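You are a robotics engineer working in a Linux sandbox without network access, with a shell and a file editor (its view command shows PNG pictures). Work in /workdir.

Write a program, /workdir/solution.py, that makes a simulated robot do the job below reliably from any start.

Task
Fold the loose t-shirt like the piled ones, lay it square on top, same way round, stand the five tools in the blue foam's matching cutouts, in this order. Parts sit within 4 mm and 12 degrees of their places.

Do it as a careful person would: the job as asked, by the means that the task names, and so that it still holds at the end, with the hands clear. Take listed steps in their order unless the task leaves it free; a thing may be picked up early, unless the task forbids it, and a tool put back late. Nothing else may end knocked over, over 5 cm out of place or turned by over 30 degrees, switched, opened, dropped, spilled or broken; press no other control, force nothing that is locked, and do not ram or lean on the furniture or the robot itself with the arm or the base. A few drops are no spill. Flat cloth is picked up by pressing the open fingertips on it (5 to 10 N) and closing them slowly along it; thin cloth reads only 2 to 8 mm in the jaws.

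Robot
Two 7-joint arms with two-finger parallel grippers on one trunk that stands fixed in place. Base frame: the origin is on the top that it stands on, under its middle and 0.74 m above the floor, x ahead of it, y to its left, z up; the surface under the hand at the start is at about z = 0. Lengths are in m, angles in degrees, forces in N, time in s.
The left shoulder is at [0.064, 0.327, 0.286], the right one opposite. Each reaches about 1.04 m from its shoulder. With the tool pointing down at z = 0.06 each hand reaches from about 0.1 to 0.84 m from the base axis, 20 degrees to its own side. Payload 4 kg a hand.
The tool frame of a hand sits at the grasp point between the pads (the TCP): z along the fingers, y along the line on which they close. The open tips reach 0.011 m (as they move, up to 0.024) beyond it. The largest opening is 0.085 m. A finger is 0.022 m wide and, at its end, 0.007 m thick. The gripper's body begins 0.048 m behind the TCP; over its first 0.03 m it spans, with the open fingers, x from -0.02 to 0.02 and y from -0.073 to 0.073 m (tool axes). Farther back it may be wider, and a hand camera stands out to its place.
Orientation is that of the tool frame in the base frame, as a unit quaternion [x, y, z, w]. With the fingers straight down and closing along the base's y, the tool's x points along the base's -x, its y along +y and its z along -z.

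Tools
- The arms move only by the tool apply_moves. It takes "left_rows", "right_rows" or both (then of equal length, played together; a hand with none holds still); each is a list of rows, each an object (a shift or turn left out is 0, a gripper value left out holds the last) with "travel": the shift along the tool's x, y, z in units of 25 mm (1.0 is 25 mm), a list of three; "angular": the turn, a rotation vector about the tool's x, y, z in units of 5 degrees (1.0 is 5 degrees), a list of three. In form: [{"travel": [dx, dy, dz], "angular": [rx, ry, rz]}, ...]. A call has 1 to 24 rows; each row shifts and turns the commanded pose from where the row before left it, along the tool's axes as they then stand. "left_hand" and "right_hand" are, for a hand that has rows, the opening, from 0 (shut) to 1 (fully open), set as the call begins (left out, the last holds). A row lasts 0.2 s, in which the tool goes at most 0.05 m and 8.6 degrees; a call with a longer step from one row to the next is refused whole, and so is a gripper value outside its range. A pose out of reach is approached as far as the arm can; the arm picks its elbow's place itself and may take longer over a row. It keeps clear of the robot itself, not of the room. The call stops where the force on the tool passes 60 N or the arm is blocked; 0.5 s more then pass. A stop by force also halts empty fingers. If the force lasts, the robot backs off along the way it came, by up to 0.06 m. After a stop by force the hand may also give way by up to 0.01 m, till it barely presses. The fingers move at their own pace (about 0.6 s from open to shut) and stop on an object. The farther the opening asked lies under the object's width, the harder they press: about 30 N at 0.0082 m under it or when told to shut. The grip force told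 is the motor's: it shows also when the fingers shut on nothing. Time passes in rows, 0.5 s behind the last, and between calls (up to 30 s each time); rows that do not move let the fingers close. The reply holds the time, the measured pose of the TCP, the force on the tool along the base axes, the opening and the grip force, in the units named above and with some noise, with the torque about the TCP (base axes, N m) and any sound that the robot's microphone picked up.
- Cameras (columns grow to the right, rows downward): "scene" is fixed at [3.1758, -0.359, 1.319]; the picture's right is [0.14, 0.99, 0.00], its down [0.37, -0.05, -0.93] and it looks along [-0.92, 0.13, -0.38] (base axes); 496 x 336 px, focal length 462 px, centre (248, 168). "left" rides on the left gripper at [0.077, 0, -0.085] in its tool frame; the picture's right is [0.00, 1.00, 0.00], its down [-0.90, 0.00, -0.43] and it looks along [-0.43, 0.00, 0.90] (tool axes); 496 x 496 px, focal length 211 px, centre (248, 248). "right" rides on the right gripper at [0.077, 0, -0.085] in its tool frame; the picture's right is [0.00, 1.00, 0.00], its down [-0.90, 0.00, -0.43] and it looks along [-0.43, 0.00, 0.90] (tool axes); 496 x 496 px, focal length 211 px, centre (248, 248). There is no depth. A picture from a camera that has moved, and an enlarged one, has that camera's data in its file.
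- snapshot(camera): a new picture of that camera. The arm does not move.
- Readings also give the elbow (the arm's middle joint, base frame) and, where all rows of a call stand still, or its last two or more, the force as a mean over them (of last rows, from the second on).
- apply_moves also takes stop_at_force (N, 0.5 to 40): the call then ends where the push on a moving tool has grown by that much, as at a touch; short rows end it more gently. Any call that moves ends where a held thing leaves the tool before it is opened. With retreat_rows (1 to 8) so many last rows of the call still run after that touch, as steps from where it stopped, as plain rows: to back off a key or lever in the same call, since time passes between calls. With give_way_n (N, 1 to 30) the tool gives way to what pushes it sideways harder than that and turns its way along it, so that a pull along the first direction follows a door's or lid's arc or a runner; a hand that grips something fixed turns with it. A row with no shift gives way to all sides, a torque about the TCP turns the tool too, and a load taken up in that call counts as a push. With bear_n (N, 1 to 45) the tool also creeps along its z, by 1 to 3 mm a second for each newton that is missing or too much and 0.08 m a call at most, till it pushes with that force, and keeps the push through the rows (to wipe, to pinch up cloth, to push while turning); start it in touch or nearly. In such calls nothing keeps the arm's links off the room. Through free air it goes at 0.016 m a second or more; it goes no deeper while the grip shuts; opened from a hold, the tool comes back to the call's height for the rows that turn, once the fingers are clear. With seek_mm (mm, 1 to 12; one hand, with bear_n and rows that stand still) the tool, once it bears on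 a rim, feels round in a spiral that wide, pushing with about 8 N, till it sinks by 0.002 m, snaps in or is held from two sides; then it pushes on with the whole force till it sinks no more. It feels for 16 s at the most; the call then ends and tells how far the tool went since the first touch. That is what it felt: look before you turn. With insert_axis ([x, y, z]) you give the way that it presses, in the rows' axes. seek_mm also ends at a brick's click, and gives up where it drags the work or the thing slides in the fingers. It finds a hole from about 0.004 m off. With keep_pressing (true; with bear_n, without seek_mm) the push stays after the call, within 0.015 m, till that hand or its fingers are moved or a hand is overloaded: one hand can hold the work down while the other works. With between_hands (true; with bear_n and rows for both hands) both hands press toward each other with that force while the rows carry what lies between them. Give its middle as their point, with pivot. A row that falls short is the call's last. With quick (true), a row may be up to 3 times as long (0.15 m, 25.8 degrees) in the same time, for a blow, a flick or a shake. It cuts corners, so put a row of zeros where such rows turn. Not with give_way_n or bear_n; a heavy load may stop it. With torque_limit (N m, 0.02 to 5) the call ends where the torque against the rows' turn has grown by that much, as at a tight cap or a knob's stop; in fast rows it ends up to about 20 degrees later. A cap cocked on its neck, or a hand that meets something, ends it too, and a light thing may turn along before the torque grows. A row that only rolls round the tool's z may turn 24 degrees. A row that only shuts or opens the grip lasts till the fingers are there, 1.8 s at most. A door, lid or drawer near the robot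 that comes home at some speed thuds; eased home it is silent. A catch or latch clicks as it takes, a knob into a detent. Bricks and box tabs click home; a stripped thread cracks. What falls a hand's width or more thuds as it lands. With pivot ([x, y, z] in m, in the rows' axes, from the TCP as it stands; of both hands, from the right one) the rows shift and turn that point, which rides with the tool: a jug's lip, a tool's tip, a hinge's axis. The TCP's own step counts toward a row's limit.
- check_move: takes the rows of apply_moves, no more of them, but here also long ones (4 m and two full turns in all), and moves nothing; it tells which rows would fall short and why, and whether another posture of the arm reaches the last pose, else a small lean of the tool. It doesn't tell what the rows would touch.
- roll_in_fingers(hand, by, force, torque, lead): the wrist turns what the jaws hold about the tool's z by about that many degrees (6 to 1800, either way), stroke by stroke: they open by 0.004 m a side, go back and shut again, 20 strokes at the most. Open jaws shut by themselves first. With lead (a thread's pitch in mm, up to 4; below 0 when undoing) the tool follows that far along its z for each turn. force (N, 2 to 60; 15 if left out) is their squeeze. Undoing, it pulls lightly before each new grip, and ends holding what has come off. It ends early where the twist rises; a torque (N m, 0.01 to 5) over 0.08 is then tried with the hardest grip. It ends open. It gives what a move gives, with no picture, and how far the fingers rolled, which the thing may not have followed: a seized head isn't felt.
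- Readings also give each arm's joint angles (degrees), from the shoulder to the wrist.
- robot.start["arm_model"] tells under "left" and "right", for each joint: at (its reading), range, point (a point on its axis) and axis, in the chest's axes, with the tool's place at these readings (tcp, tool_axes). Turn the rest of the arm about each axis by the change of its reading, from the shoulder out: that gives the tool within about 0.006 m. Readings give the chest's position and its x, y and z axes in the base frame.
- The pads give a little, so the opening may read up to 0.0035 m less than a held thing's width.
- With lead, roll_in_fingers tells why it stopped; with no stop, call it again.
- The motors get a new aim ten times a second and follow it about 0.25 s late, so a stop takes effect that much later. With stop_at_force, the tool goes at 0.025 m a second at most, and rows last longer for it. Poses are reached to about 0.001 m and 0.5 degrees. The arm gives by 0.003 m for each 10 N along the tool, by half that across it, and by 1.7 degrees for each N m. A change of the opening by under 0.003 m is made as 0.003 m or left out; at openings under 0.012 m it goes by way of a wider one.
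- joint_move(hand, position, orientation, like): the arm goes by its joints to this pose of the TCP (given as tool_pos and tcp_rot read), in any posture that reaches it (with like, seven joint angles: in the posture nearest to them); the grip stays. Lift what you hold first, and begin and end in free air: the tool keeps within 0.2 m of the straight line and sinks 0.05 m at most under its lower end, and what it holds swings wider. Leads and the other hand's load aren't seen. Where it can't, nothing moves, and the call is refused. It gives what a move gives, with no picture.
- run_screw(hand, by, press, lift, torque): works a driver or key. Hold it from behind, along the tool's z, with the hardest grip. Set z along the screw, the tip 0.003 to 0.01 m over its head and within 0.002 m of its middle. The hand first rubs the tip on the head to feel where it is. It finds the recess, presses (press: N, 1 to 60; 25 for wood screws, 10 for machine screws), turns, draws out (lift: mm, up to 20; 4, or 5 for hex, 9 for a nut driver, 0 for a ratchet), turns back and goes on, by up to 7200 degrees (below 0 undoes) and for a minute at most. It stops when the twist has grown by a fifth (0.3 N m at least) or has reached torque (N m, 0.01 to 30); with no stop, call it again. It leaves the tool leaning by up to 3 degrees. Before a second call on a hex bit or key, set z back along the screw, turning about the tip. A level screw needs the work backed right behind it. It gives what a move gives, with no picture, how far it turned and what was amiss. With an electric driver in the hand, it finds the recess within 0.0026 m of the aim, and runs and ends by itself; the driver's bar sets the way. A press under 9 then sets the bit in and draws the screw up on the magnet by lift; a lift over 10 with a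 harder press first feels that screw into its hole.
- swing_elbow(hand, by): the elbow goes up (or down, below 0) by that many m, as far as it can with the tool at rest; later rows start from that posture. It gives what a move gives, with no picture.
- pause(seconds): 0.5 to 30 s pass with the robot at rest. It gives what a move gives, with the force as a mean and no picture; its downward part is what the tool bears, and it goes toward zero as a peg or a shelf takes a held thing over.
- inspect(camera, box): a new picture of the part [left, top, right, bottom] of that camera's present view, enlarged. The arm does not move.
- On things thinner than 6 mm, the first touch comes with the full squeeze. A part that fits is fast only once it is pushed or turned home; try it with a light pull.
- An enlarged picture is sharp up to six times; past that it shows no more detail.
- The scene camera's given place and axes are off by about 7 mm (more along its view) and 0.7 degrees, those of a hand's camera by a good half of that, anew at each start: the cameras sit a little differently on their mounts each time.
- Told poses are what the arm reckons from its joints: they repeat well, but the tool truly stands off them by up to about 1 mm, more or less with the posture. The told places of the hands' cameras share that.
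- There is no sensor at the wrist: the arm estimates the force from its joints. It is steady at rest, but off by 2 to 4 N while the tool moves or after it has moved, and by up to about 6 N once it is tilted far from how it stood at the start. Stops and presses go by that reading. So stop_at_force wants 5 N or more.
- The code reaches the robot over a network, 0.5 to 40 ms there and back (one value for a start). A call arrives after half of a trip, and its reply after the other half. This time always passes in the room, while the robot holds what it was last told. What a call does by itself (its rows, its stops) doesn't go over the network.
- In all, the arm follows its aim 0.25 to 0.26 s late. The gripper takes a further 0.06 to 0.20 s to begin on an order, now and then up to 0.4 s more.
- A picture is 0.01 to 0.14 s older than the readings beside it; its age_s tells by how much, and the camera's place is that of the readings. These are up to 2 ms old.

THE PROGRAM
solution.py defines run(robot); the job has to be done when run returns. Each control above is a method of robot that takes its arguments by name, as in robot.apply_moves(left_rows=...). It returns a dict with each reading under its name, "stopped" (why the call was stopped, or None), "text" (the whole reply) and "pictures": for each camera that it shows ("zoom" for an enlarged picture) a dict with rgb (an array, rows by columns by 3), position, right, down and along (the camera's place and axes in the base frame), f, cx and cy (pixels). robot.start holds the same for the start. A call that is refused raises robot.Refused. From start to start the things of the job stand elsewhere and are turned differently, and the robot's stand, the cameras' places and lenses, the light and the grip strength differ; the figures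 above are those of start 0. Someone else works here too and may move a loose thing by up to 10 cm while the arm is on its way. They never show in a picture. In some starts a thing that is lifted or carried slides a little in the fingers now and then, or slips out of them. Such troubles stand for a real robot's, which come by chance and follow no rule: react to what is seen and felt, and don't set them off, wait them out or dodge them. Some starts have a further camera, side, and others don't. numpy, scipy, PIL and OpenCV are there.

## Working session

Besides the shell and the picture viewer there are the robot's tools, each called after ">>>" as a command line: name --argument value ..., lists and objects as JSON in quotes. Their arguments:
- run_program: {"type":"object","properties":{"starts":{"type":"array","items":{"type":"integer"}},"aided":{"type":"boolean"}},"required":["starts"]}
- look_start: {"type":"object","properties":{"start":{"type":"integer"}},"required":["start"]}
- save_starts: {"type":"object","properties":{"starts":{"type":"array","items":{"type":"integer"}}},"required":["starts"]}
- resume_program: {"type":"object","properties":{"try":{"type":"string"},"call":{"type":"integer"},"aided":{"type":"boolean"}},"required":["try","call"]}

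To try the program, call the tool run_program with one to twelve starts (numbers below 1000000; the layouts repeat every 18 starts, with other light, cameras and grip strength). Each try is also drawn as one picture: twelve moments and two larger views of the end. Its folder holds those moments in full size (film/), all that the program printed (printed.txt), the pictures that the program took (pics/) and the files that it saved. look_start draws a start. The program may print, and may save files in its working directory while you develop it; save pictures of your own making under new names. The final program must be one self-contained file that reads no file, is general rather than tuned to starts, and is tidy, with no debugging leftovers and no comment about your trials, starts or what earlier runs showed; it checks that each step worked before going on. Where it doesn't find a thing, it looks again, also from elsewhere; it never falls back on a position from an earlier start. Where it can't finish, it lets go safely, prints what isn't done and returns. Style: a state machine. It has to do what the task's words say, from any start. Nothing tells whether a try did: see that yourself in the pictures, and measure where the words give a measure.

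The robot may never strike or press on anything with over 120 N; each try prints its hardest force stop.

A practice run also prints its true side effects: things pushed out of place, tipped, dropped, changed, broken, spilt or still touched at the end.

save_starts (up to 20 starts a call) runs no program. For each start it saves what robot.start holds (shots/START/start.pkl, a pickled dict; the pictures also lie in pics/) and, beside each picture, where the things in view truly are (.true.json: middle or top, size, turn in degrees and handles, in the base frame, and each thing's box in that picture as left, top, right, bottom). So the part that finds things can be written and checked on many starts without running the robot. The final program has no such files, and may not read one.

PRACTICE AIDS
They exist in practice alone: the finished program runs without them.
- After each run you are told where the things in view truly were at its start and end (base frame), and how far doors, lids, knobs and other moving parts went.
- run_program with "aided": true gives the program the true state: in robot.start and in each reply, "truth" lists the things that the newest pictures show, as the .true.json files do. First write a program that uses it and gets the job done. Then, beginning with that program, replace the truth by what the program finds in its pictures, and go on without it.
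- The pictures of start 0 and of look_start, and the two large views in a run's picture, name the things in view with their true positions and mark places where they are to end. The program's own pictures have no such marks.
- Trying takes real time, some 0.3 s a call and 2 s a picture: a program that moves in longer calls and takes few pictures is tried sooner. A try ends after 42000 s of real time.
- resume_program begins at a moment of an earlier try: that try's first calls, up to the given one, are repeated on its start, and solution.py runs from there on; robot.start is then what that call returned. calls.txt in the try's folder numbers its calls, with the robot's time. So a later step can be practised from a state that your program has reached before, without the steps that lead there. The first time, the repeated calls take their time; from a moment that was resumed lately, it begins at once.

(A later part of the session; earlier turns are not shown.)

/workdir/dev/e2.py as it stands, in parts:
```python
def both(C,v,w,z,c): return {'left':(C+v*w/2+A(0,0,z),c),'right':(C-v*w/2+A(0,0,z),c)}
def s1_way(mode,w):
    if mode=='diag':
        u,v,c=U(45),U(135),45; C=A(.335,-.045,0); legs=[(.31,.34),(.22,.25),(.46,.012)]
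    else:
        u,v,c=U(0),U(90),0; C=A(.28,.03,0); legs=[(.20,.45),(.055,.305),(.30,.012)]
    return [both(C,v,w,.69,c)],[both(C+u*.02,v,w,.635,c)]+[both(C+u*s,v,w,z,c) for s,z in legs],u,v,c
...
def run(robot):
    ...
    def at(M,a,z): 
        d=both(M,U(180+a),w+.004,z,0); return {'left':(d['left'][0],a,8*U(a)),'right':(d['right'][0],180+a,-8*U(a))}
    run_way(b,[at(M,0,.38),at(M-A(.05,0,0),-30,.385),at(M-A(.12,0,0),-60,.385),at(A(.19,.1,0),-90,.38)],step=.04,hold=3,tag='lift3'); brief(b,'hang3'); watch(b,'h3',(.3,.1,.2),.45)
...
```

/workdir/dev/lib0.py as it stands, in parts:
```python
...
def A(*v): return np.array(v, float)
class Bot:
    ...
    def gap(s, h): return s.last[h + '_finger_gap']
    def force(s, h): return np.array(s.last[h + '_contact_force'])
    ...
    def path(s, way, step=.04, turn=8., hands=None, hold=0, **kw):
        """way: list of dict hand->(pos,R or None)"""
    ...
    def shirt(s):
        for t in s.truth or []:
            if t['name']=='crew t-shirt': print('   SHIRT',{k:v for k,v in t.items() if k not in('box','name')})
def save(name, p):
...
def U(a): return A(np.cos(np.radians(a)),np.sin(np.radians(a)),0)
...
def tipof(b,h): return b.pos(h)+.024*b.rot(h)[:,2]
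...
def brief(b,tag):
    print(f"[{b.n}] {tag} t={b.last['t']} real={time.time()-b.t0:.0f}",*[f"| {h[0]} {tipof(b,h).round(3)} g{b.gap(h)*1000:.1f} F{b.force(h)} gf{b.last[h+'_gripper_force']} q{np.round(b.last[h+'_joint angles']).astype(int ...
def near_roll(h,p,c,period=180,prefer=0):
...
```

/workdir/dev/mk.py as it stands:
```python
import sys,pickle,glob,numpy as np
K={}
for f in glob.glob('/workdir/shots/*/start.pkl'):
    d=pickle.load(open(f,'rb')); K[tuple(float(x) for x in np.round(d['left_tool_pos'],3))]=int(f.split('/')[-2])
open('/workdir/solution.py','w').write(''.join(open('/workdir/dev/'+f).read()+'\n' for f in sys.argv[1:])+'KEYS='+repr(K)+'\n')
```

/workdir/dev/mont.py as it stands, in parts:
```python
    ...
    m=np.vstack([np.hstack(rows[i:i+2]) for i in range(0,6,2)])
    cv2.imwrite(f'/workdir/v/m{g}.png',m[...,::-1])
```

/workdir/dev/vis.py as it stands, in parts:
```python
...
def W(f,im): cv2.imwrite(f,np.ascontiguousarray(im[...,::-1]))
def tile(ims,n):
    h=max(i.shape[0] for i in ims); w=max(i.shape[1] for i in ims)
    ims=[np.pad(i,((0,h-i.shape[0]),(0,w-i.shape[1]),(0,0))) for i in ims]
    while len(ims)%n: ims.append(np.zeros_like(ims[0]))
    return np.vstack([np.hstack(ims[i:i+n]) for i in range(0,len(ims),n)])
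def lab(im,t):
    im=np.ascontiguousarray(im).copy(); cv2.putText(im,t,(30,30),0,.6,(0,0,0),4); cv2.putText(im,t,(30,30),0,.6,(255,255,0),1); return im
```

```bash
cd /workdir; python3 - <<'E'
s=open('dev/e2.py').read()
s=s.replace("""d=both(M,U(180+a),w+.004,z,0); return {'left':(d['left'][0],a,8*U(a)),'right':(d['right'][0],180+a,-8*U(a))}""",
"""d=both(M,U(180+a),w+.004,z,0); return {'left':(d['left'][0],a),'right':(d['right'][0],180+a)}""")
s=s.replace("C=A(.335,-.045,0)","C=A(.35,-.06,0)")
open('dev/e2.py','w').write(s)
E
python3 dev/mk.py lib0.py e2.py; python3 dev/fake.py 0 1 2>&1 | cut -c1-260
```

```text
/tmp/dry
VAR diag bear 0.03
[31] prepared t=64.7 real=2 | l [-0.05  0.82  0.16] g46.0 F[0 0 0] gf0 q[-95  32  12  86  -7  62  19] | r [ 0.235 -0.105  0.15 ] g85.0 F[0 0 0] gf0 q[ 57   8   6 126  -1  46 -50]
[34] bear t=71.0 real=2 | l [0.516 0.449 0.007] g42.5 F[0 0 0] gf0 q[-21  44 -10 101  11  37   3] | r [0.533 0.101 0.007] g42.5 F[0 0 0] gf0 q[ 43  60   3  59  -2  61 -39]
[35] shut t=71.9 real=2 | l [0.516 0.449 0.007] g4.0 F[0 0 0] gf0 q[-21  43  -9 101  11  37   4] | r [0.533 0.101 0.007] g4.0 F[0 0 0] gf0 q[ 43  60   2  59  -2  61 -39]
[37] stretch t=76.5 real=2 | l [0.458 0.498 0.3  ] g4.0 F[0 0 0] gf0 q[-28  17  -7  83   2  80  19] | r [0.471 0.048 0.3  ] g4.0 F[0 0 0] gf0 q[ 43  35   1  54  -1  91 -40]
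w 0.4419999999999999
[38] hang t=80.2 real=2 | l [0.194 0.096 0.69 ] g4.0 F[0 0 0] gf0 q[-10 -19 -12  51 -42 116 -77] | r [ 0.506 -0.216  0.69 ] g4.0 F[0 0 0] gf0 q[ 14   9   0  28   0 105  31]
   SHIRT {'centre': [0.321, 0.264, 0.014], 'corners': [[0.201, 0.527, 0.009], [0.205, 0.045, 0.006], [0.555, 0.094, 0.021], [0.534, 0.462, 0.002]], 'top_z': 0.057, 'own_corners': [[0.545, 0.089, 0.002], [0.534, 0.462, 0.002], [0.201, 0.527, 0.009], [0.228, 0.0
[41] draped t=87.8 real=2 | l [0.519 0.422 0.012] g4.0 F[0 0 0] gf0 q[-14  42  -4 101   4  36 -37] | r [0.832 0.109 0.012] g4.0 F[0 0 0] gf0 q[30 77  0 27  0 44 16]
   SHIRT {'centre': [0.321, 0.264, 0.014], 'corners': [[0.201, 0.527, 0.009], [0.205, 0.045, 0.006], [0.555, 0.094, 0.021], [0.534, 0.462, 0.002]], 'top_z': 0.057, 'own_corners': [[0.545, 0.089, 0.002], [0.534, 0.462, 0.002], [0.201, 0.527, 0.009], [0.228, 0.0
[46] s1 t=92.1 real=3 | l [0.45 0.32 0.38] g85.0 F[0 0 0] gf0 q[ -8  11 -12  77   2  93  -4] | r [ 0.45 -0.12  0.38] g85.0 F[0 0 0] gf0 q[ 31  18   5  67  -2  95 -27]
   SHIRT {'centre': [0.321, 0.264, 0.014], 'corners': [[0.201, 0.527, 0.009], [0.205, 0.045, 0.006], [0.555, 0.094, 0.021], [0.534, 0.462, 0.002]], 'top_z': 0.057, 'own_corners': [[0.545, 0.089, 0.002], [0.534, 0.462, 0.002], [0.201, 0.527, 0.009], [0.228, 0.0
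A line [0.2729 0.0952 0.    ] [0.5587 0.378  0.    ]
[50] bear t=97.0 real=3 | l [0.559 0.378 0.007] g42.5 F[0 0 0] gf0 q[ -5  45   0  95   0  40 -39] | r [0.273 0.095 0.007] g42.5 F[0 0 0] gf0 q[ 60  43  -5 100   6  37 -23]
[51] shut t=97.9 real=3 | l [0.559 0.378 0.007] g4.0 F[0 0 0] gf0 q[ -5  45   0  95   0  40 -39] | r [0.273 0.095 0.007] g4.0 F[0 0 0] gf0 q[ 60  43  -5 100   6  37 -23]
[54] lift2 t=101.4 real=3 | l [0.42 0.37 0.45] g4.0 F[0 0 0] gf0 q[ -1   8   6  67  -1 105 -82] | r [ 0.42 -0.19  0.45] g4.0 F[0 0 0] gf0 q[ 22  11   1  63   0 106  69]
[55] stretch t=103.9 real=3 | l [0.42 0.39 0.45] g4.0 F[0 0 0] gf0 q[ -5   8   6  67  -1 105 -79] | r [ 0.42 -0.21  0.45] g4.0 F[0 0 0] gf0 q[ 20  10   2  64   0 105  72]
w 0.5960000000000004
[56] hang2 t=106.2 real=3 | l [0.29  0.388 0.585] g4.0 F[0 0 0] gf0 q[ -6 -20   3  69   3 106 -79] | r [ 0.29  -0.208  0.585] g4.0 F[0 0 0] gf0 q[ 23 -16  -2  66  -2 106  64]
   SHIRT {'centre': [0.321, 0.264, 0.014], 'corners': [[0.201, 0.527, 0.009], [0.205, 0.045, 0.006], [0.555, 0.094, 0.021], [0.534, 0.462, 0.002]], 'top_z': 0.057, 'own_corners': [[0.545, 0.089, 0.002], [0.534, 0.462, 0.002], [0.201, 0.527, 0.009], [0.228, 0.0
[59] draped2 t=113.0 real=3 | l [0.319 0.388 0.008] g4.0 F[0 0 0] gf0 q[-13  30   0 138   0  14 -77] | r [ 0.319 -0.208  0.008] g4.0 F[0 0 0] gf0 q[ 25  31   0 136  -1  13  66]
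   SHIRT {'centre': [0.321, 0.264, 0.014], 'corners': [[0.201, 0.527, 0.009], [0.205, 0.045, 0.006], [0.555, 0.094, 0.021], [0.534, 0.462, 0.002]], 'top_z': 0.057, 'own_corners': [[0.545, 0.089, 0.002], [0.534, 0.462, 0.002], [0.201, 0.527, 0.009], [0.228, 0.0
   SHIRT {'centre': [0.321, 0.264, 0.014], 'corners': [[0.201, 0.527, 0.009], [0.205, 0.045, 0.006], [0.555, 0.094, 0.021], [0.534, 0.462, 0.002]], 'top_z': 0.057, 'own_corners': [[0.545, 0.089, 0.002], [0.534, 0.462, 0.002], [0.201, 0.527, 0.009], [0.228, 0.0
[65] s2 t=117.5 real=4 | l [0.45 0.32 0.38] g85.0 F[0 0 0] gf0 q[ -7  11 -11  77   2  93  -3] | r [ 0.45 -0.12  0.38] g85.0 F[0 0 0] gf0 q[ 36  18  11  67  -3  95 -25]
   SHIRT {'centre': [0.321, 0.264, 0.014], 'corners': [[0.201, 0.527, 0.009], [0.205, 0.045, 0.006], [0.555, 0.094, 0.021], [0.534, 0.462, 0.002]], 'top_z': 0.057, 'own_corners': [[0.545, 0.089, 0.002], [0.534, 0.462, 0.002], [0.201, 0.527, 0.009], [0.228, 0.0
[70] bear t=127.1 real=4 | l [0.323 0.097 0.011] g42.5 F[0 0 0] gf0 q[ 46  32  -1 130  29  13 -75] | r [0.563 0.097 0.011] g42.5 F[0 0 0] gf0 q[ 36  70  -7  37   2  80 141]
[71] shut t=128.0 real=4 | l [0.323 0.097 0.011] g4.0 F[0 0 0] gf0 q[ 46  32  -1 130  29  13 -75] | r [0.563 0.097 0.011] g4.0 F[0 0 0] gf0 q[ 36  70  -7  37   1  80 141]
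[75] hang3 t=134.6 real=4 | l [0.19  0.222 0.38 ] g4.0 F[0 0 0] gf0 q[ 37 -20  -1 104   0  96  52] | r [ 0.19  -0.022  0.38 ] g4.0 F[0 0 0] gf0 q[66  3 -1 86  0 91 23]
   SHIRT {'centre': [0.321, 0.264, 0.014], 'corners': [[0.201, 0.527, 0.009], [0.205, 0.045, 0.006], [0.555, 0.094, 0.021], [0.534, 0.462, 0.002]], 'top_z': 0.057, 'own_corners': [[0.545, 0.089, 0.002], [0.534, 0.462, 0.002], [0.201, 0.527, 0.009], [0.228, 0.0
[77] draped3 t=138.7 real=5 | l [0.555 0.222 0.012] g4.0 F[0 0 0] gf0 q[16 45  6 94 -7 42 83] | r [ 0.555 -0.022  0.012] g4.0 F[0 0 0] gf0 q[34 53  4 75 -4 52 61]
   SHIRT {'centre': [0.321, 0.264, 0.014], 'corners': [[0.201, 0.527, 0.009], [0.205, 0.045, 0.006], [0.555, 0.094, 0.021], [0.534, 0.462, 0.002]], 'top_z': 0.057, 'own_corners': [[0.545, 0.089, 0.002], [0.534, 0.462, 0.002], [0.201, 0.527, 0.009], [0.228, 0.0
[82] s3 t=143.6 real=5 | l [0.45 0.32 0.38] g85.0 F[0 0 0] gf0 q[15 10 18 78 -3 93  2] | r [ 0.45 -0.12  0.38] g85.0 F[0 0 0] gf0 q[ 39  18  17  68  -5  95 -24]
   SHIRT {'centre': [0.321, 0.264, 0.014], 'corners': [[0.201, 0.527, 0.009], [0.205, 0.045, 0.006], [0.555, 0.094, 0.021], [0.534, 0.462, 0.002]], 'top_z': 0.057, 'own_corners': [[0.545, 0.089, 0.002], [0.534, 0.462, 0.002], [0.201, 0.527, 0.009], [0.228, 0.0
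/tmp/dry
VAR straight bear 0.03
[25] prepared t=51.9 real=1 | l [-0.05  0.82  0.16] g46.0 F[0 0 0] gf0 q[-94  32  15  86  -9  62  20] | r [ 0.235 -0.105  0.15 ] g85.0 F[0 0 0] gf0 q[ 52   8   0 126   0  46 -52]
[28] bear t=58.0 real=1 | l [0.49  0.435 0.007] g42.5 F[0 0 0] gf0 q[-20  41 -10 107  12  33   3] | r [0.499 0.086 0.007] g42.5 F[0 0 0] gf0 q[ 44  56   1  69  -1  55 -42]
[29] shut t=58.9 real=2 | l [0.49  0.435 0.007] g4.0 F[0 0 0] gf0 q[-20  41  -9 107  11  33   3] | r [0.499 0.086 0.007] g4.0 F[0 0 0] gf0 q[ 44  56   1  69  -1  55 -42]
[31] stretch t=63.5 real=2 | l [0.433 0.485 0.3  ] g4.0 F[0 0 0] gf0 q[-28  13  -7  88   2  79  21] | r [0.436 0.035 0.3  ] g4.0 F[0 0 0] gf0 q[ 44  30   1  63   0  87 -43]
w 0.442
[32] hang t=66.6 real=2 | l [0.28  0.251 0.69 ] g4.0 F[0 0 0] gf0 q[-14 -22  -1  55 -22 109  -2] | r [ 0.28  -0.191  0.69 ] g4.0 F[0 0 0] gf0 q[ 38 -18   1  52   3 106 -35]
   SHIRT {'centre': [0.29, 0.254, 0.014], 'corners': [[0.176, 0.519, 0.009], [0.168, 0.038, 0.006], [0.52, 0.072, 0.022], [0.508, 0.447, 0.002]], 'top_z': 0.057, 'own_corners': [[0.511, 0.074, 0.002], [0.508, 0.447, 0.002], [0.176, 0.519, 0.009], [0.19, 0.04, 
[35] draped t=73.8 real=2 | l [0.58  0.251 0.012] g4.0 F[0 0 0] gf0 q[  5  47  -5  89   5  44 -13] | r [ 0.58  -0.191  0.012] g4.0 F[0 0 0] gf0 q[ 17  48   4  86  -4  46 -12]
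   SHIRT {'centre': [0.29, 0.254, 0.014], 'corners': [[0.176, 0.519, 0.009], [0.168, 0.038, 0.006], [0.52, 0.072, 0.022], [0.508, 0.447, 0.002]], 'top_z': 0.057, 'own_corners': [[0.511, 0.074, 0.002], [0.508, 0.447, 0.002], [0.176, 0.519, 0.009], [0.19, 0.04, 
[40] s1 t=77.3 real=2 | l [0.45 0.32 0.38] g85.0 F[0 0 0] gf0 q[-2 11 -4 77  1 93 -2] | r [ 0.45 -0.12  0.38] g85.0 F[0 0 0] gf0 q[ 29  18   1  67   0  95 -28]
   SHIRT {'centre': [0.29, 0.254, 0.014], 'corners': [[0.176, 0.519, 0.009], [0.168, 0.038, 0.006], [0.52, 0.072, 0.022], [0.508, 0.447, 0.002]], 'top_z': 0.057, 'own_corners': [[0.511, 0.074, 0.002], [0.508, 0.447, 0.002], [0.176, 0.519, 0.009], [0.19, 0.04, 
A line [ 0.334 -0.113  0.   ] [ 0.58  -0.107  0.   ]
[44] bear t=83.0 real=3 | l [ 0.58  -0.107  0.007] g42.5 F[0 0 0] gf0 q[ 39  67  -3  44   3  69 -41] | r [ 0.334 -0.113  0.007] g42.5 F[0 0 0] gf0 q[ 38  34  -1 125   1  21 -40]
[45] shut t=83.9 real=3 | l [ 0.58  -0.107  0.007] g4.0 F[0 0 0] gf0 q[ 39  67  -2  44   2  69 -41] | r [ 0.334 -0.113  0.007] g4.0 F[0 0 0] gf0 q[ 38  34  -1 125   1  21 -40]
[48] lift2 t=88.0 real=3 | l [0.42 0.37 0.45] g4.0 F[0 0 0] gf0 q[  6   8  15  68  -2 105 -81] | r [ 0.42 -0.19  0.45] g4.0 F[0 0 0] gf0 q[ 22  11   1  63   0 106  69]
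[49] stretch t=90.5 real=3 | l [0.42 0.39 0.45] g4.0 F[0 0 0] gf0 q[  1   8  13  67  -2 105 -78] | r [ 0.42 -0.21  0.45] g4.0 F[0 0 0] gf0 q[ 19  10   2  64   0 105  72]
w 0.5959999999999999
[50] hang2 t=92.8 real=3 | l [0.575 0.388 0.585] g4.0 F[0 0 0] gf0 q[ -3  19   8  31  -4 106 -82] | r [ 0.575 -0.208  0.585] g4.0 F[0 0 0] gf0 q[ 14  21   2  28  -1 106  77]
   SHIRT {'centre': [0.29, 0.254, 0.014], 'corners': [[0.176, 0.519, 0.009], [0.168, 0.038, 0.006], [0.52, 0.072, 0.022], [0.508, 0.447, 0.002]], 'top_z': 0.057, 'own_corners': [[0.511, 0.074, 0.002], [0.508, 0.447, 0.002], [0.176, 0.519, 0.009], [0.19, 0.04, 
[53] draped2 t=99.4 real=3 | l [0.546 0.388 0.008] g4.0 F[0 0 0] gf0 q[ -6  44   1  97  -1  39 -82] | r [ 0.546 -0.208  0.008] g4.0 F[0 0 0] gf0 q[14 45  0 95  0 40 76]
   SHIRT {'centre': [0.29, 0.254, 0.014], 'corners': [[0.176, 0.519, 0.009], [0.168, 0.038, 0.006], [0.52, 0.072, 0.022], [0.508, 0.447, 0.002]], 'top_z': 0.057, 'own_corners': [[0.511, 0.074, 0.002], [0.508, 0.447, 0.002], [0.176, 0.519, 0.009], [0.19, 0.04, 
   SHIRT {'centre': [0.29, 0.254, 0.014], 'corners': [[0.176, 0.519, 0.009], [0.168, 0.038, 0.006], [0.52, 0.072, 0.022], [0.508, 0.447, 0.002]], 'top_z': 0.057, 'own_corners': [[0.511, 0.074, 0.002], [0.508, 0.447, 0.002], [0.176, 0.519, 0.009], [0.19, 0.04, 
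[59] s2 t=103.9 real=3 | l [0.45 0.32 0.38] g85.0 F[0 0 0] gf0 q[-10  11 -15  77   3  93  -4] | r [ 0.45 -0.12  0.38] g85.0 F[0 0 0] gf0 q[ 37  18  14  67  -4  95 -24]
   SHIRT {'centre': [0.29, 0.254, 0.014], 'corners': [[0.176, 0.519, 0.009], [0.168, 0.038, 0.006], [0.52, 0.072, 0.022], [0.508, 0.447, 0.002]], 'top_z': 0.057, 'own_corners': [[0.511, 0.074, 0.002], [0.508, 0.447, 0.002], [0.176, 0.519, 0.009], [0.19, 0.04, 
[64] bear t=113.5 real=4 | l [0.302 0.097 0.011] g42.5 F[0 0 0] gf0 q[ 48  32  -2 133  34  12 -83] | r [0.542 0.097 0.011] g42.5 F[0 0 0] gf0 q[ 36  67  -8  44   2  75 140]
[65] shut t=114.4 real=4 | l [0.302 0.097 0.011] g4.0 F[0 0 0] gf0 q[ 49  32  -2 133  34  12 -83] | r [0.542 0.097 0.011] g4.0 F[0 0 0] gf0 q[ 37  67  -7  44   1  75 140]
[69] hang3 t=121.0 real=4 | l [0.19  0.222 0.38 ] g4.0 F[0 0 0] gf0 q[ 39 -20   0 104   0  96  51] | r [ 0.19  -0.022  0.38 ] g4.0 F[0 0 0] gf0 q[66  3  0 86  0 91 23]
   SHIRT {'centre': [0.29, 0.254, 0.014], 'corners': [[0.176, 0.519, 0.009], [0.168, 0.038, 0.006], [0.52, 0.072, 0.022], [0.508, 0.447, 0.002]], 'top_z': 0.057, 'own_corners': [[0.511, 0.074, 0.002], [0.508, 0.447, 0.002], [0.176, 0.519, 0.009], [0.19, 0.04, 
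[71] draped3 t=125.1 real=4 | l [0.555 0.222 0.012] g4.0 F[0 0 0] gf0 q[17 45  7 94 -8 42 84] | r [ 0.555 -0.022  0.012] g4.0 F[0 0 0] gf0 q[34 53  4 75 -4 52 61]
   SHIRT {'centre': [0.29, 0.254, 0.014], 'corners': [[0.176, 0.519, 0.009], [0.168, 0.038, 0.006], [0.52, 0.072, 0.022], [0.508, 0.447, 0.002]], 'top_z': 0.057, 'own_corners': [[0.511, 0.074, 0.002], [0.508, 0.447, 0.002], [0.176, 0.519, 0.009], [0.19, 0.04, 
[76] s3 t=130.0 real=4 | l [0.45 0.32 0.38] g85.0 F[0 0 0] gf0 q[16 10 19 78 -3 93  2] | r [ 0.45 -0.12  0.38] g85.0 F[0 0 0] gf0 q[ 39  18  17  67  -5  95 -24]
   SHIRT {'centre': [0.29, 0.254, 0.014], 'corners': [[0.176, 0.519, 0.009], [0.168, 0.038, 0.006], [0.52, 0.072, 0.022], [0.508, 0.447, 0.002]], 'top_z': 0.057, 'own_corners': [[0.511, 0.074, 0.002], [0.508, 0.447, 0.002], [0.176, 0.519, 0.009], [0.19, 0.04, 
```

View /workdir/start0/pics/000_scene.png

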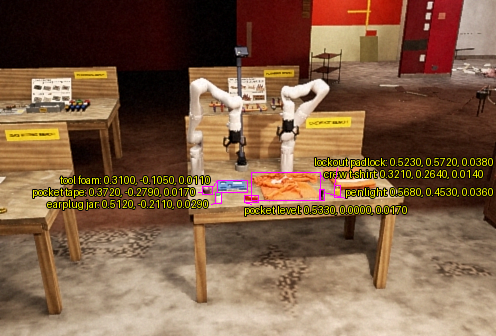

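```bash
cd /workdir; python3 - <<'E'
s=open('dev/lib0.py').read()
s=s.replace("""print('   SHIRT',{k:v for k,v in t.items() if k not in('box','name')})""","""open('log.txt','a').write('SHIRT '+str({k:v for k,v in t.items() if k not in('box','name')})+'\\n')""")
s=s.replace("""    print(f"[{b.n}] {tag} t={b.last['t']} real={time.time()-b.t0:.0f}",*[f"| {h[0]} {tipof(b,h).round(3)} g{b.gap(h)*1000:.1f} F{b.force(h)} gf{b.last[h+'_gripper_force']} q{np.round(b.last[h+'_joint angles']).astype(int)}" for h in('left','right')],flush=True)""",
"""    print(f"[{b.n}] {tag} t={b.last['t']} real={time.time()-b.t0:.0f}",*[f"| {h[0]} {tipof(b,h).round(3)} g{b.gap(h)*1000:.1f} F{b.force(h)} gf{b.last[h+'_gripper_force']} q{np.round(b.last[h+'_joint angles']).astype(int)}" for h in('left','right')],flush=True,file=open('log.txt','a'))""")
open('dev/lib0.py','w').write(s)
E
python3 dev/mk.py lib0.py e2.py; python3 dev/fake.py 0 2>&1 | cut -c1-200
```

```text
/tmp/dry
VAR diag bear 0.03
w 0.4419999999999999
A line [0.2729 0.0952 0.    ] [0.5587 0.378  0.    ]
w 0.5960000000000004
```

>>> run_program --starts '[0,1,3,4,7,13,14,43]' --aided true

```text
start 0: the program ran to its end; ended at 175 s after 83 calls; force stops 0; side effects: none; picture: runs/008_start0/film.png
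truly, at the start (base frame, m): crew t-shirt middle [0.321, 0.264, 0.014], its own corners (two of the hem, then the upper outer ends) [[0.545, 0.089, 0.002], [0.534, 0.462, 0.002], [0.201, 0.527, 0.009], [0.228, 0.046, 0.002]], the middle of its top edge [0.18, 0.267, 0.002], 43% lying open; earplug jar middle [0.512, -0.211, 0.029], turned -73.0 degrees; pocket tape middle [0.372, -0.279, 0.017], turned -153.0 degrees; pocket level middle [0.533, 0.0, 0.017], turned -116.0 degrees; lockout padlock middle [0.523, 0.572, 0.038], turned -47.0 degrees; penlight middle [0.568, 0.453, 0.036], turned -56.0 degrees; tool foam middle [0.31, -0.105, 0.011], turned 90.0 degrees
truly, at the end (base frame, m): crew t-shirt middle [0.385, -0.214, 0.03], its own corners (two of the hem, then the upper outer ends) [[0.447, -0.194, 0.002], [0.219, -0.135, 0.015], [0.502, -0.314, 0.001], [0.284, -0.216, 0.028]], the middle of its top edge [0.448, -0.296, 0.031], 16% lying open; earplug jar middle [0.332, -0.361, 0.029], turned -74.0 degrees; pocket tape middle [0.419, -0.36, 0.017], turned -180.0 degrees; pocket level middle [0.531, -0.359, 0.017], turned 180.0 degrees; lockout padlock middle [-0.052, 0.901, 0.038], turned 92.0 degrees; penlight middle [-0.052, 0.818, 0.036], turned 35.0 degrees
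/workdir/runs/008_start0
VAR diag bear 0.03
  STOPPED  stopped in row 7 (right hand): the force on the tool changed by as much as was asked; the commanded pose now lies on the row's line, as far along as the tool got
w 0.4434854364983132
A line [0.3609 0.0122 0.    ] [0.6367 0.349  0.    ]
w 0.6527786156198895
  SHORT  {'left': np.float64(0.0005732163202948627), 'right': np.float64(0.017014813608909406)}  the tool's z of: [340.0, -200.0]
right joints allow a turn about the tool's z of: [340.0, -200.0]
chest position: [0.0, -0.0001, 0.2858]
chest axes: [[1.0, 0.0, 0.0], [0.0, 1.0, 0.0], [0.0, 0.0, 1.0]]
[62]  t=137.9 real=1871
     l [0.3187 0.4161 0.1124] gap 0.0423 F [ 0.  -0.4 -1.3] gf 0.1 q [-28.9, 15.9, -12.5, 133.5, 6.9, 31.1, -78.9]
     r [ 0.3233 -0.2341  0.1118] gap 0.0423 F [-2.   0.4 -0.7] gf 0.0 q [23.2, 17.7, 4.1, 130.0, -1.9, 35.4, 72.3]

start 1: the program ran to its end; ended at 160 s after 77 calls; force stops 0; side effects: none; picture: runs/008_start1/film.png
truly, at the start (base frame, m): crew t-shirt middle [0.29, 0.254, 0.014], its own corners (two of the hem, then the upper outer ends) [[0.511, 0.074, 0.002], [0.508, 0.447, 0.002], [0.176, 0.519, 0.009], [0.19, 0.04, 0.002]], the middle of its top edge [0.15, 0.26, 0.002], 43% lying open; earplug jar middle [0.517, 0.015, 0.029], turned 106.0 degrees; pocket tape middle [0.437, -0.173, 0.017], turned -29.0 degrees; pocket level middle [0.53, -0.127, 0.017], turned 63.0 degrees; lockout padlock middle [0.52, 0.694, 0.038], turned 84.0 degrees; penlight middle [0.449, 0.565, 0.036], turned -87.0 degrees; tool foam middle [0.31, -0.105, 0.011], turned 90.0 degrees; folded crew t-shirt middle [0.184, 0.75, 0.029], turned 107.0 degrees; folded crew t-shirt middle [0.18, 0.757, 0.009], turned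 105.0 degrees
truly, at the end (base frame, m): crew t-shirt middle [0.522, 0.38, 0.024], its own corners (two of the hem, then the upper outer ends) [[0.501, 0.508, 0.001], [0.366, 0.407, 0.002], [0.52, 0.366, 0.001], [0.589, 0.316, 0.013]], the middle of its top edge [0.496, 0.275, 0.015], 18% lying open; earplug jar middle [0.329, -0.36, 0.029], turned 105.0 degrees; pocket tape middle [0.421, -0.36, 0.017], turned -1.0 degrees; pocket level middle [0.53, -0.361, 0.017], turned 0.0 degrees; lockout padlock middle [0.52, 0.694, 0.038], turned 84.0 degrees; penlight middle [-0.051, 0.818, 0.036], turned 4.0 degrees
/workdir/runs/008_start1
VAR straight bear 0.03
  STOPPED  stopped in row 7 (left hand): the force on the tool changed by as much as was asked; the commanded pose now lies on the row's line, as far along as the tool got
w 0.44321056379028584
A line [ 0.313 -0.161  0.   ] [ 0.592 -0.101  0.   ]
  STOPPED  stopped in row 10 (right hand): the held thing left the tool; the commanded pose is now the measured one
w 0.6558041141824759

start 3: the program ran to its end; ended at 159 s after 77 calls; force stops 0; side effects: ck shirt on the floor; picture: runs/008_start3/film.png
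truly, at the start (base frame, m): crew t-shirt middle [0.305, 0.265, 0.014], its own corners (two of the hem, then the upper outer ends) [[0.529, 0.09, 0.002], [0.519, 0.462, 0.002], [0.186, 0.528, 0.009], [0.21, 0.049, 0.002]], the middle of its top edge [0.165, 0.269, 0.002], 43% lying open; earplug jar middle [0.505, -0.003, 0.029], turned -124.0 degrees; pocket tape middle [0.441, -0.139, 0.017], turned -144.0 degrees; pocket level middle [0.491, -0.251, 0.017], turned -78.0 degrees; lockout padlock middle [0.526, 0.75, 0.038], turned 37.0 degrees; penlight middle [0.553, 0.56, 0.036], turned -159.0 degrees; tool foam middle [0.31, -0.105, 0.011], turned 90.0 degrees; folded crew t-shirt middle [0.252, 0.723, 0.029], turned 97.0 degrees; folded crew t-shirt middle [0.248, 0.724, 0.009], turned 94.0 degrees
truly, at the end (base frame, m): crew t-shirt middle [0.661, 0.125, -0.721], its own corners (two of the hem, then the upper outer ends) [[0.75, 0.351, -0.738], [0.587, 0.45, -0.726], [0.786, 0.038, -0.739], [0.571, -0.047, -0.735]], the middle of its top edge [0.662, -0.126, -0.726], 28% lying open; earplug jar middle [0.332, -0.361, 0.029], turned -124.0 degrees; pocket tape middle [0.42, -0.36, 0.017], turned 180.0 degrees; pocket level middle [0.529, -0.359, 0.017], turned -1.0 degrees; lockout padlock middle [0.526, 0.75, 0.038], turned 37.0 degrees; penlight middle [-0.049, 0.82, 0.036], turned -70.0 degrees
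/workdir/runs/008_start3
VAR diag plain 0.03
  STOPPED  stopped in row 8 (left hand): the force on the tool changed by as much as was asked; the commanded pose now lies on the row's line, as far along as the tool got
w 0.4459663976027679
A line [ 0.5849 -0.0008  0.    ] [0.6457 0.363  0.    ]
w 0.657100685772525

start 4: the program ran to its end; ended at 162 s after 77 calls; force stops 0; side effects: none; picture: runs/008_start4/film.png
truly, at the start (base frame, m): crew t-shirt middle [0.334, 0.236, 0.014], its own corners (two of the hem, then the upper outer ends) [[0.556, 0.059, 0.002], [0.55, 0.432, 0.002], [0.218, 0.501, 0.009], [0.237, 0.022, 0.002]], the middle of its top edge [0.194, 0.242, 0.002], 43% lying open; earplug jar middle [0.51, -0.178, 0.029], turned -92.0 degrees; pocket tape middle [0.521, 0.01, 0.017], turned 177.0 degrees; pocket level middle [0.471, -0.103, 0.017], turned 10.0 degrees; lockout padlock middle [0.549, 0.55, 0.038], turned -110.0 degrees; penlight middle [0.516, 0.757, 0.036], turned -87.0 degrees; tool foam middle [0.31, -0.105, 0.011], turned 90.0 degrees; folded crew t-shirt middle [0.25, 0.735, 0.029], turned 78.0 degrees; folded crew t-shirt middle [0.248, 0.741, 0.009], turned 75.0 degrees
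truly, at the end (base frame, m): crew t-shirt middle [0.469, -0.16, 0.029], its own corners (two of the hem, then the upper outer ends) [[0.315, -0.154, 0.002], [0.544, -0.076, 0.002], [0.566, -0.253, 0.001], [0.411, -0.175, 0.047]], the middle of its top edge [0.408, -0.226, 0.063], 18% lying open; earplug jar middle [0.488, -0.252, 0.029], turned -153.0 degrees; pocket tape middle [0.419, -0.36, 0.017], turned -180.0 degrees; pocket level middle [0.53, -0.36, 0.017], turned 0.0 degrees; lockout padlock middle [-0.048, 0.902, 0.038], turned -90.0 degrees; penlight middle [0.516, 0.757, 0.036], turned -87.0 degrees
/workdir/runs/008_start4
VAR straight plain 0.03
  STOPPED  stopped in row 7 (right hand): the force on the tool changed by as much as was asked; the commanded pose now lies on the row's line, as far along as the tool got
w 0.4455494040899993
A line [ 0.315 -0.181  0.   ] [ 0.592 -0.133  0.   ]
  STOPPED lift2 stopped in row 14 (left hand): the held thing left the tool; the commanded pose is now the measured one
w 0.5381118276158648

start 7: the program ran to its end; ended at 155 s after 75 calls; force stops 0; side effects: none; picture: runs/008_start7/film.png
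truly, at the start (base frame, m): crew t-shirt middle [0.296, 0.257, 0.014], its own corners (two of the hem, then the upper outer ends) [[0.525, 0.089, 0.002], [0.504, 0.461, 0.002], [0.17, 0.517, 0.009], [0.207, 0.039, 0.002]], the middle of its top edge [0.155, 0.257, 0.002], 42% lying open; earplug jar middle [0.428, -0.117, 0.029], turned 90.0 degrees; pocket tape middle [0.445, -0.213, 0.017], turned 85.0 degrees; pocket level middle [0.538, -0.21, 0.017], turned 75.0 degrees; lockout padlock middle [0.491, 0.652, 0.038], turned -177.0 degrees; penlight middle [0.526, 0.58, 0.036], turned -131.0 degrees; tool foam middle [0.31, -0.105, 0.011], turned 90.0 degrees
truly, at the end (base frame, m): crew t-shirt middle [0.39, 0.107, 0.013], its own corners (two of the hem, then the upper outer ends) [[0.274, -0.025, 0.029], [0.291, 0.28, 0.001], [0.272, 0.216, 0.016], [0.292, -0.019, 0.016]], the middle of its top edge [0.225, 0.113, 0.002], 35% lying open; earplug jar middle [0.33, -0.36, 0.029], turned 89.0 degrees; pocket tape middle [0.419, -0.361, 0.017], turned 0.0 degrees; pocket level middle [0.53, -0.36, 0.017], turned 0.0 degrees; lockout padlock middle [0.491, 0.652, 0.038], turned -177.0 degrees; penlight middle [-0.051, 0.82, 0.036], turned -43.0 degrees
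/workdir/runs/008_start7
VAR diag bear 0.045
  STOPPED  stopped in row 7 (right hand): the force on the tool changed by as much as was asked; the commanded pose now lies on the row's line, as far along as the tool got
w 0.4415715847634978
A line [0.3299 0.0212 0.    ] [0.5927 0.343  0.    ]
  STOPPED  stopped in row 9 (right hand): the force on the tool changed by as much as was asked; the commanded pose now lies on the row's line, as far along as the tool got
w 0.6186941049491328

start 13: the program ran to its end; ended at 175 s after 80 calls; force stops 0; side effects: none; picture: runs/008_start13/film.png
truly, at the start (base frame, m): crew t-shirt middle [0.321, 0.264, 0.014], its own corners (two of the hem, then the upper outer ends) [[0.545, 0.089, 0.002], [0.534, 0.462, 0.002], [0.201, 0.527, 0.009], [0.228, 0.047, 0.002]], the middle of its top edge [0.18, 0.267, 0.002], 43% lying open; earplug jar middle [0.526, -0.016, 0.029], turned -36.0 degrees; pocket tape middle [0.434, -0.145, 0.017], turned -72.0 degrees; pocket level middle [0.463, -0.017, 0.017], turned 82.0 degrees; lockout padlock middle [0.478, 0.505, 0.038], turned 67.0 degrees; penlight middle [0.552, 0.534, 0.036], turned 32.0 degrees; tool foam middle [0.31, -0.105, 0.011], turned 90.0 degrees
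truly, at the end (base frame, m): crew t-shirt middle [0.432, -0.162, 0.03], its own corners (two of the hem, then the upper outer ends) [[0.323, -0.037, 0.002], [0.571, -0.095, 0.002], [0.511, -0.248, 0.002], [0.369, -0.231, 0.056]], the middle of its top edge [0.43, -0.266, 0.016], 17% lying open; earplug jar middle [0.334, -0.361, 0.029], turned -13.0 degrees; pocket tape middle [0.422, -0.36, 0.017], turned 180.0 degrees; pocket level middle [0.529, -0.362, 0.017], turned 0.0 degrees; lockout padlock middle [-0.052, 0.899, 0.038], turned 91.0 degrees; penlight middle [-0.051, 0.818, 0.036], turned 122.0 degrees
/workdir/runs/008_start13
VAR straight bear 0.045
  STOPPED  stopped in row 6 (right hand): the force on the tool changed by as much as was asked; the commanded pose now lies on the row's line, as far along as the tool got
w 0.4383164787362621
A line [ 0.324 -0.148  0.   ] [ 0.589 -0.106  0.   ]
  STOPPED lift2 stopped in row 10 (left hand): the held thing left the tool; the commanded pose is now the measured one
w 0.5048597338494967

start 14: the program ran to its end; ended at 166 s after 79 calls; force stops 0; side effects: ck shirt on the floor; picture: runs/008_start14/film.png
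truly, at the start (base frame, m): crew t-shirt middle [0.346, 0.255, 0.014], its own corners (two of the hem, then the upper outer ends) [[0.578, 0.09, 0.002], [0.552, 0.461, 0.002], [0.216, 0.513, 0.009], [0.261, 0.035, 0.002]], the middle of its top edge [0.206, 0.253, 0.002], 43% lying open; earplug jar middle [0.443, -0.061, 0.029], turned -67.0 degrees; pocket tape middle [0.507, -0.203, 0.017], turned 142.0 degrees; pocket level middle [0.33, -0.29, 0.017], turned 54.0 degrees; lockout padlock middle [0.547, 0.753, 0.038], turned -163.0 degrees; penlight middle [0.574, 0.635, 0.036], turned 110.0 degrees; tool foam middle [0.31, -0.105, 0.011], turned 90.0 degrees; folded crew t-shirt middle [0.275, 0.765, 0.029], turned 101.0 degrees; folded crew t-shirt middle [0.271, 0.765, 0.009], turned 98.0 degrees
truly, at the end (base frame, m): crew t-shirt middle [0.607, 0.091, -0.726], its own corners (two of the hem, then the upper outer ends) [[0.475, 0.098, -0.738], [0.547, 0.394, -0.738], [0.773, 0.288, -0.739], [0.63, -0.231, -0.728]], the middle of its top edge [0.712, -0.058, -0.738], 37% lying open; earplug jar middle [0.332, -0.36, 0.029], turned -67.0 degrees; pocket tape middle [0.42, -0.361, 0.017], turned 180.0 degrees; pocket level middle [0.531, -0.361, 0.017], turned 0.0 degrees; lockout padlock middle [0.547, 0.753, 0.038], turned -163.0 degrees; penlight middle [-0.05, 0.82, 0.036], turned -162.0 degrees
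/workdir/runs/008_start14
VAR diag bear 0.02
  STOPPED  stopped in row 6 (left hand): the force on the tool changed by as much as was asked; the commanded pose now lies on the row's line, as far along as the tool got
w 0.4372593629008858
A line [0.6349 0.0672 0.    ] [0.6057 0.307  0.    ]
w 0.6541779981197913

start 43: the program ran to its end; ended at 169 s after 78 calls; force stops 0; side effects: none; picture: runs/008_start43/film.png
truly, at the start (base frame, m): crew t-shirt middle [0.296, 0.257, 0.014], its own corners (two of the hem, then the upper outer ends) [[0.525, 0.089, 0.002], [0.504, 0.461, 0.002], [0.17, 0.517, 0.009], [0.207, 0.039, 0.002]], the middle of its top edge [0.155, 0.257, 0.002], 42% lying open; earplug jar middle [0.428, -0.117, 0.029], turned 90.0 degrees; pocket tape middle [0.445, -0.213, 0.017], turned 85.0 degrees; pocket level middle [0.538, -0.21, 0.017], turned 75.0 degrees; lockout padlock middle [0.491, 0.652, 0.038], turned -177.0 degrees; penlight middle [0.526, 0.58, 0.036], turned -131.0 degrees; tool foam middle [0.31, -0.105, 0.011], turned 90.0 degrees
truly, at the end (base frame, m): crew t-shirt middle [0.512, 0.332, -0.006], its own corners (two of the hem, then the upper outer ends) [[0.531, 0.411, 0.057], [0.36, 0.332, 0.002], [0.405, 0.283, 0.001], [0.599, 0.457, -0.161]], the middle of its top edge [0.6, 0.172, -0.078], 20% lying open; earplug jar middle [0.33, -0.361, 0.029], turned 89.0 degrees; pocket tape middle [0.422, -0.361, 0.017], turned 0.0 degrees; pocket level middle [0.53, -0.361, 0.017], turned 0.0 degrees; lockout padlock middle [0.491, 0.652, 0.038], turned -177.0 degrees; penlight middle [-0.049, 0.822, 0.036], turned -43.0 degrees
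/workdir/runs/008_start43
VAR straight bear 0.02
  STOPPED  stopped in row 6 (right hand): the force on the tool changed by as much as was asked; the commanded pose now lies on the row's line, as far along as the tool got
w 0.43533066094446915
A line [ 0.312 -0.169  0.   ] [ 0.59  -0.103  0.   ]
  STOPPED lift2 stopped in row 11 (right hand): the held thing left the tool; the commanded pose is now the measured one
w 0.5218702883990474
```

```bash
ls /workdir/runs
```

```text
002_start1
003_start0
004_start0
005_start3
006_start15
006_start7
006_start8
006_start9
008_start0
008_start1
008_start13
008_start14
008_start3
008_start4
008_start43
008_start7
```

```bash
cd /workdir; ls runs/008_start7; cut -c1-330 runs/008_start7/log.txt; cat > dev/sh.py <<'E'
import sys,cv2,numpy as np,os
sys.path.insert(0,'/workdir/dev')
from vis import *
# usage: sh.py out ncols scale files...
out,n,sc=sys.argv[1],int(sys.argv[2]),float(sys.argv[3]); ims=[]
for f in sys.argv[4:]:
    if not os.path.exists(f): continue
    im=cv2.imread(f)[...,::-1]; im=cv2.resize(im,None,fx=sc,fy=sc,interpolation=cv2.INTER_AREA if sc<1 else cv2.INTER_CUBIC)
    ims.append(lab(im,f.replace('runs/','').replace('.png','').replace('_start','_')))
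W('/workdir/v/'+out+'.png',tile(ims,n))
E
python3 dev/sh.py a 3 1 runs/008_start7/{h1,w1,h2,d2,w2,h3,w3}.png
```

```text
calls.txt
d2.pkl
d2.png
film
film.png
h1.pkl
h1.png
h2.pkl
h2.png
h3.pkl
h3.png
il.pkl
il.png
ir.pkl
ir.png
log.txt
p2l.pkl
p2l.png
p2r.pkl
p2r.png
p3l.pkl
p3l.png
p3r.pkl
p3r.png
pics
printed.txt
s1l.pkl
s1l.png
s1r.pkl
s1r.png
s2l.pkl
s2l.png
s2r.pkl
s2r.png
s3l.pkl
s3l.png
s3r.pkl
s3r.png
solution.py
w1.pkl
w1.png
w2.pkl
w2.png
w3.pkl
w3.png
[25] prepared t=63.2 real=166 | l [-0.051  0.82   0.161] g46.5 F[-1.2  0.9  0.8] gf0.0 q[-89  33  23  86 -14  64  24] | r [ 0.234 -0.105  0.15 ] g85.1 F[-1.2  0.   0.8] gf0.0 q[ 67   8  17 126  -3  46 -48]
[28] bear t=69.9 real=247 | l [0.486 0.448 0.002] g42.2 F[-0.3  0.6  1.4] gf0.1 q[-21  42  -8 107  10  32   4] | r [0.513 0.101 0.003] g42.9 F[-1.2 -0.9  5.4] gf0.1 q[ 50  59  14  65 -14  58 -32]
[29] shut t=71.8 real=318 | l [0.487 0.448 0.003] g2.6 F[-1.3 -0.7  6.8] gf28.9 q[-21  41  -8 107  10  32   4] | r [0.513 0.103 0.004] g5.0 F[-0.9  0.5  7.3] gf28.6 q[ 50  59  14  64 -14  58 -32]
[31] stretch t=76.6 real=500 | l [0.429 0.496 0.296] g2.6 F[-0.1 -4.6 -0.4] gf29.0 q[-32  14  -9  88   2  79  19] | r [0.451 0.047 0.296] g5.0 F[-0.8  5.   0.5] gf29.1 q[ 51  33  15  60  -8  88 -35]
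[32] hang t=80.5 real=646 | l [0.194 0.095 0.688] g2.3 F[ 1.3 -0.7  1.3] gf29.0 q[-15 -20 -14  51 -44 118 -75] | r [ 0.506 -0.214  0.693] g4.3 F[-2.3  2.9  0.7] gf28.8 q[ 22  10  13  26  -5 107  32]
SHIRT {'centre': [0.348, -0.095, 0.379], 'corners': [[0.132, 0.048, 0.162], [0.505, -0.278, 0.174], [0.548, -0.224, 0.199], [0.205, 0.113, 0.693]], 'top_z': 0.732, 'own_corners': [[0.517, -0.202, 0.708], [0.205, 0.105, 0.681], [0.175, 0.086, 0.161], [0.524, -0.22, 0.195]], 'lies_open': 0.14, 'neck': [0.35, -0.111, 0.075]}
[34] draped t=85.8 real=855 | l [0.517 0.418 0.01 ] g2.3 F[ 1.3 -0.4  0.7] gf28.6 q[-21  43 -15 102  16  37 -48] | r [0.832 0.109 0.011] g4.3 F[-3.2  3.2  2. ] gf28.7 q[ 32  78  10  27 -11  45  19]
SHIRT {'centre': [0.516, 0.088, -0.04], 'corners': [[0.228, 0.169, 0.013], [0.33, -0.077, 0.002], [0.617, -0.193, -0.055], [0.573, 0.405, 0.005]], 'top_z': 0.038, 'own_corners': [[0.608, 0.162, -0.3], [0.534, 0.43, 0.002], [0.256, 0.152, 0.004], [0.6, -0.195, -0.157]], 'lies_open': 0.49, 'neck': [0.407, -0.104, 0.002]}
[39] s1 t=92.3 real=980 | l [0.45 0.32 0.38] g85.1 F[-1.4  0.8  0.7] gf0.0 q[-26  13 -36  76   8  93  -9] | r [ 0.45  -0.12   0.379] g85.1 F[-0.3  2.2 -0.3] gf0.2 q[ 42  18  20  68  -6  95 -23]
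SHIRT {'centre': [0.516, 0.088, -0.04], 'corners': [[0.228, 0.169, 0.013], [0.33, -0.077, 0.002], [0.617, -0.193, -0.055], [0.573, 0.405, 0.005]], 'top_z': 0.038, 'own_corners': [[0.608, 0.162, -0.3], [0.534, 0.43, 0.002], [0.256, 0.152, 0.004], [0.6, -0.195, -0.157]], 'lies_open': 0.49, 'neck': [0.407, -0.104, 0.002]}
[43] bear t=98.3 real=1032 | l [0.593 0.344 0.001] g42.2 F[ 0.2 -0.4  3. ] gf0.1 q[-12  50 -17  87  19  45 -59] | r [0.331 0.022 0.001] g42.9 F[-0.9 -1.6  6.9] gf0.6 q[ 55  41   4 107  -5  32  -3]
[44] shut t=104.1 real=1214 | l [0.595 0.343 0.003] g5.0 F[-0.1 -0.7  7.2] gf6.1 q[-12  50 -17  87  19  45 -58] | r [0.332 0.023 0.003] g7.3 F[-0.6 -0.9  6.9] gf3.3 q[ 55  41   4 107  -5  32  -3]
[47] lift2 t=108.2 real=1323 | l [0.421 0.373 0.445] g4.3 F[-1.  -0.3  1.2] gf5.5 q[-17   9 -12  67   2 104 -85] | r [ 0.422 -0.189  0.447] g3.6 F[-1.7  0.9  0.7] gf28.1 q[ 25  12   5  63  -1 106  70]
[48] stretch t=110.5 real=1383 | l [0.42  0.404 0.446] g4.3 F[-2.  -4.5 -0.8] gf5.2 q[-20   9 -10  66   1 105 -79] | r [ 0.421 -0.219  0.447] g3.6 F[-1.6  5.1 -0.8] gf28.3 q[ 21  10   6  65  -2 105  75]
[49] hang2 t=112.8 real=1448 | l [0.29  0.399 0.585] g4.3 F[-1.  -3.4  1. ] gf4.6 q[-24 -19  -3  68  -2 106 -70] | r [ 0.291 -0.218  0.584] g3.6 F[-1.5  4.5  1.4] gf28.6 q[ 25 -16   0  67   0 106  65]
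SHIRT {'centre': [0.297, 0.05, 0.42], 'corners': [[0.284, 0.427, 0.592], [0.279, -0.253, 0.581], [0.322, -0.278, 0.532], [0.302, 0.425, 0.573]], 'top_z': 0.599, 'own_corners': [[0.308, 0.413, 0.234], [0.277, 0.395, 0.49], [0.282, -0.142, 0.394], [0.336, -0.099, 0.124]], 'lies_open': 0.11, 'neck': [0.3, -0.252, 0.458]}
[51] draped2 t=117.6 real=1571 | l [0.323 0.402 0.009] g4.0 F[-0.4 -5.5  0.9] gf4.2 q[-19  30  -5 137  10  13 -84] | r [ 0.323 -0.221  0.01 ] g3.6 F[-0.6  4.9  2.2] gf28.3 q[ 24  30   2 137  -4  12  71]
SHIRT {'centre': [0.434, 0.051, 0.007], 'corners': [[0.319, 0.43, 0.014], [0.312, -0.256, 0.015], [0.552, -0.244, 0.023], [0.569, 0.41, 0.007]], 'top_z': 0.029, 'own_corners': [[0.475, 0.411, 0.002], [0.377, 0.396, 0.001], [0.495, -0.145, 0.006], [0.369, -0.09, 0.001]], 'lies_open': 0.51, 'neck': [0.448, -0.256, 0.002]}
SHIRT {'centre': [0.433, 0.062, 0.006], 'corners': [[0.302, -0.224, 0.001], [0.548, -0.23, 0.015], [0.57, 0.416, 0.002], [0.315, 0.426, 0.014]], 'top_z': 0.029, 'own_corners': [[0.476, 0.416, 0.002], [0.378, 0.396, 0.001], [0.49, -0.135, 0.006], [0.368, -0.073, 0.001]], 'lies_open': 0.51, 'neck': [0.435, -0.243, 0.002]}
[57] s2 t=123.5 real=1663 | l [0.451 0.322 0.38 ] g85.1 F[ 0.3 -0.5 -1. ] gf0.1 q[-20  12 -28  76   6  93  -7] | r [ 0.451 -0.118  0.379] g84.8 F[-1.5 -0.3  0.6] gf0.1 q[ 41  19  19  67  -6  96 -23]
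SHIRT {'centre': [0.433, 0.062, 0.006], 'corners': [[0.302, -0.224, 0.001], [0.548, -0.23, 0.015], [0.57, 0.416, 0.002], [0.315, 0.426, 0.014]], 'top_z': 0.029, 'own_corners': [[0.476, 0.416, 0.002], [0.378, 0.396, 0.001], [0.49, -0.135, 0.006], [0.368, -0.073, 0.001]], 'lies_open': 0.51, 'neck': [0.435, -0.243, 0.002]}
[62] bear t=133.6 real=1726 | l [0.324 0.086 0.006] g42.2 F[-2.2 -0.3  1.4] gf0.1 q[ 38  34 -13 129  49  18 -96] | r [0.562 0.086 0.004] g42.2 F[-0.9  1.1  1.8] gf0.4 q[ 32  70 -17  41  11  77 138]
[63] shut t=139.4 real=1902 | l [0.325 0.085 0.005] g3.6 F[-1.3  0.   6.4] gf8.0 q[ 38  35 -13 129  50  17 -96] | r [0.562 0.087 0.004] g2.6 F[-1.2  1.5  7. ] gf10.9 q[ 32  69 -17  42  11  76 138]
[67] hang3 t=146.3 real=2057 | l [0.191 0.221 0.381] g2.6 F[-0.7 -0.5 -1.6] gf5.4 q[  3 -22 -19 103  -7  97  68] | r [ 0.19  -0.022  0.38 ] g2.6 F[-1.   0.4  0.4] gf11.4 q[60  3 -8 85  0 92 22]
SHIRT {'centre': [0.191, 0.103, 0.203], 'corners': [[0.165, 0.312, 0.099], [0.14, -0.078, 0.099], [0.208, -0.108, 0.122], [0.235, 0.274, 0.041]], 'top_z': 0.392, 'own_corners': [[0.207, -0.024, 0.033], [0.235, 0.274, 0.041], [0.184, 0.209, 0.085], [0.196, -0.024, 0.106]], 'lies_open': 0.12, 'neck': [0.168, 0.109, 0.035]}
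[69] draped3 t=149.7 real=2137 | l [0.555 0.223 0.013] g2.6 F[-2.5 -0.6  2.2] gf5.6 q[  4  46 -13  93  14  43  67] | r [ 0.556 -0.022  0.013] g2.6 F[-1.1  0.   0.4] gf11.3 q[33 53  2 75 -2 52 60]
SHIRT {'centre': [0.39, 0.107, 0.013], 'corners': [[0.29, 0.338, 0.003], [0.262, -0.065, 0.018], [0.549, -0.038, 0.014], [0.555, 0.24, 0.016]], 'top_z': 0.04, 'own_corners': [[0.274, -0.025, 0.029], [0.291, 0.28, 0.001], [0.272, 0.216, 0.016], [0.292, -0.019, 0.016]], 'lies_open': 0.35, 'neck': [0.225, 0.113, 0.002]}
[74] s3 t=155.2 real=2187 | l [0.451 0.321 0.38 ] g85.1 F[-1.1 -0.4  0.6] gf0.1 q[ 2 10  2 77  0 92 -1] | r [ 0.449 -0.119  0.379] g84.8 F[-1.   0.6  0.7] gf0.0 q[ 43  18  23  68  -7  95 -22]
SHIRT {'centre': [0.39, 0.107, 0.013], 'corners': [[0.29, 0.338, 0.003], [0.262, -0.065, 0.018], [0.549, -0.038, 0.014], [0.555, 0.24, 0.016]], 'top_z': 0.04, 'own_corners': [[0.274, -0.025, 0.029], [0.291, 0.28, 0.001], [0.272, 0.216, 0.016], [0.292, -0.019, 0.016]], 'lies_open': 0.35, 'neck': [0.225, 0.113, 0.002]}
```

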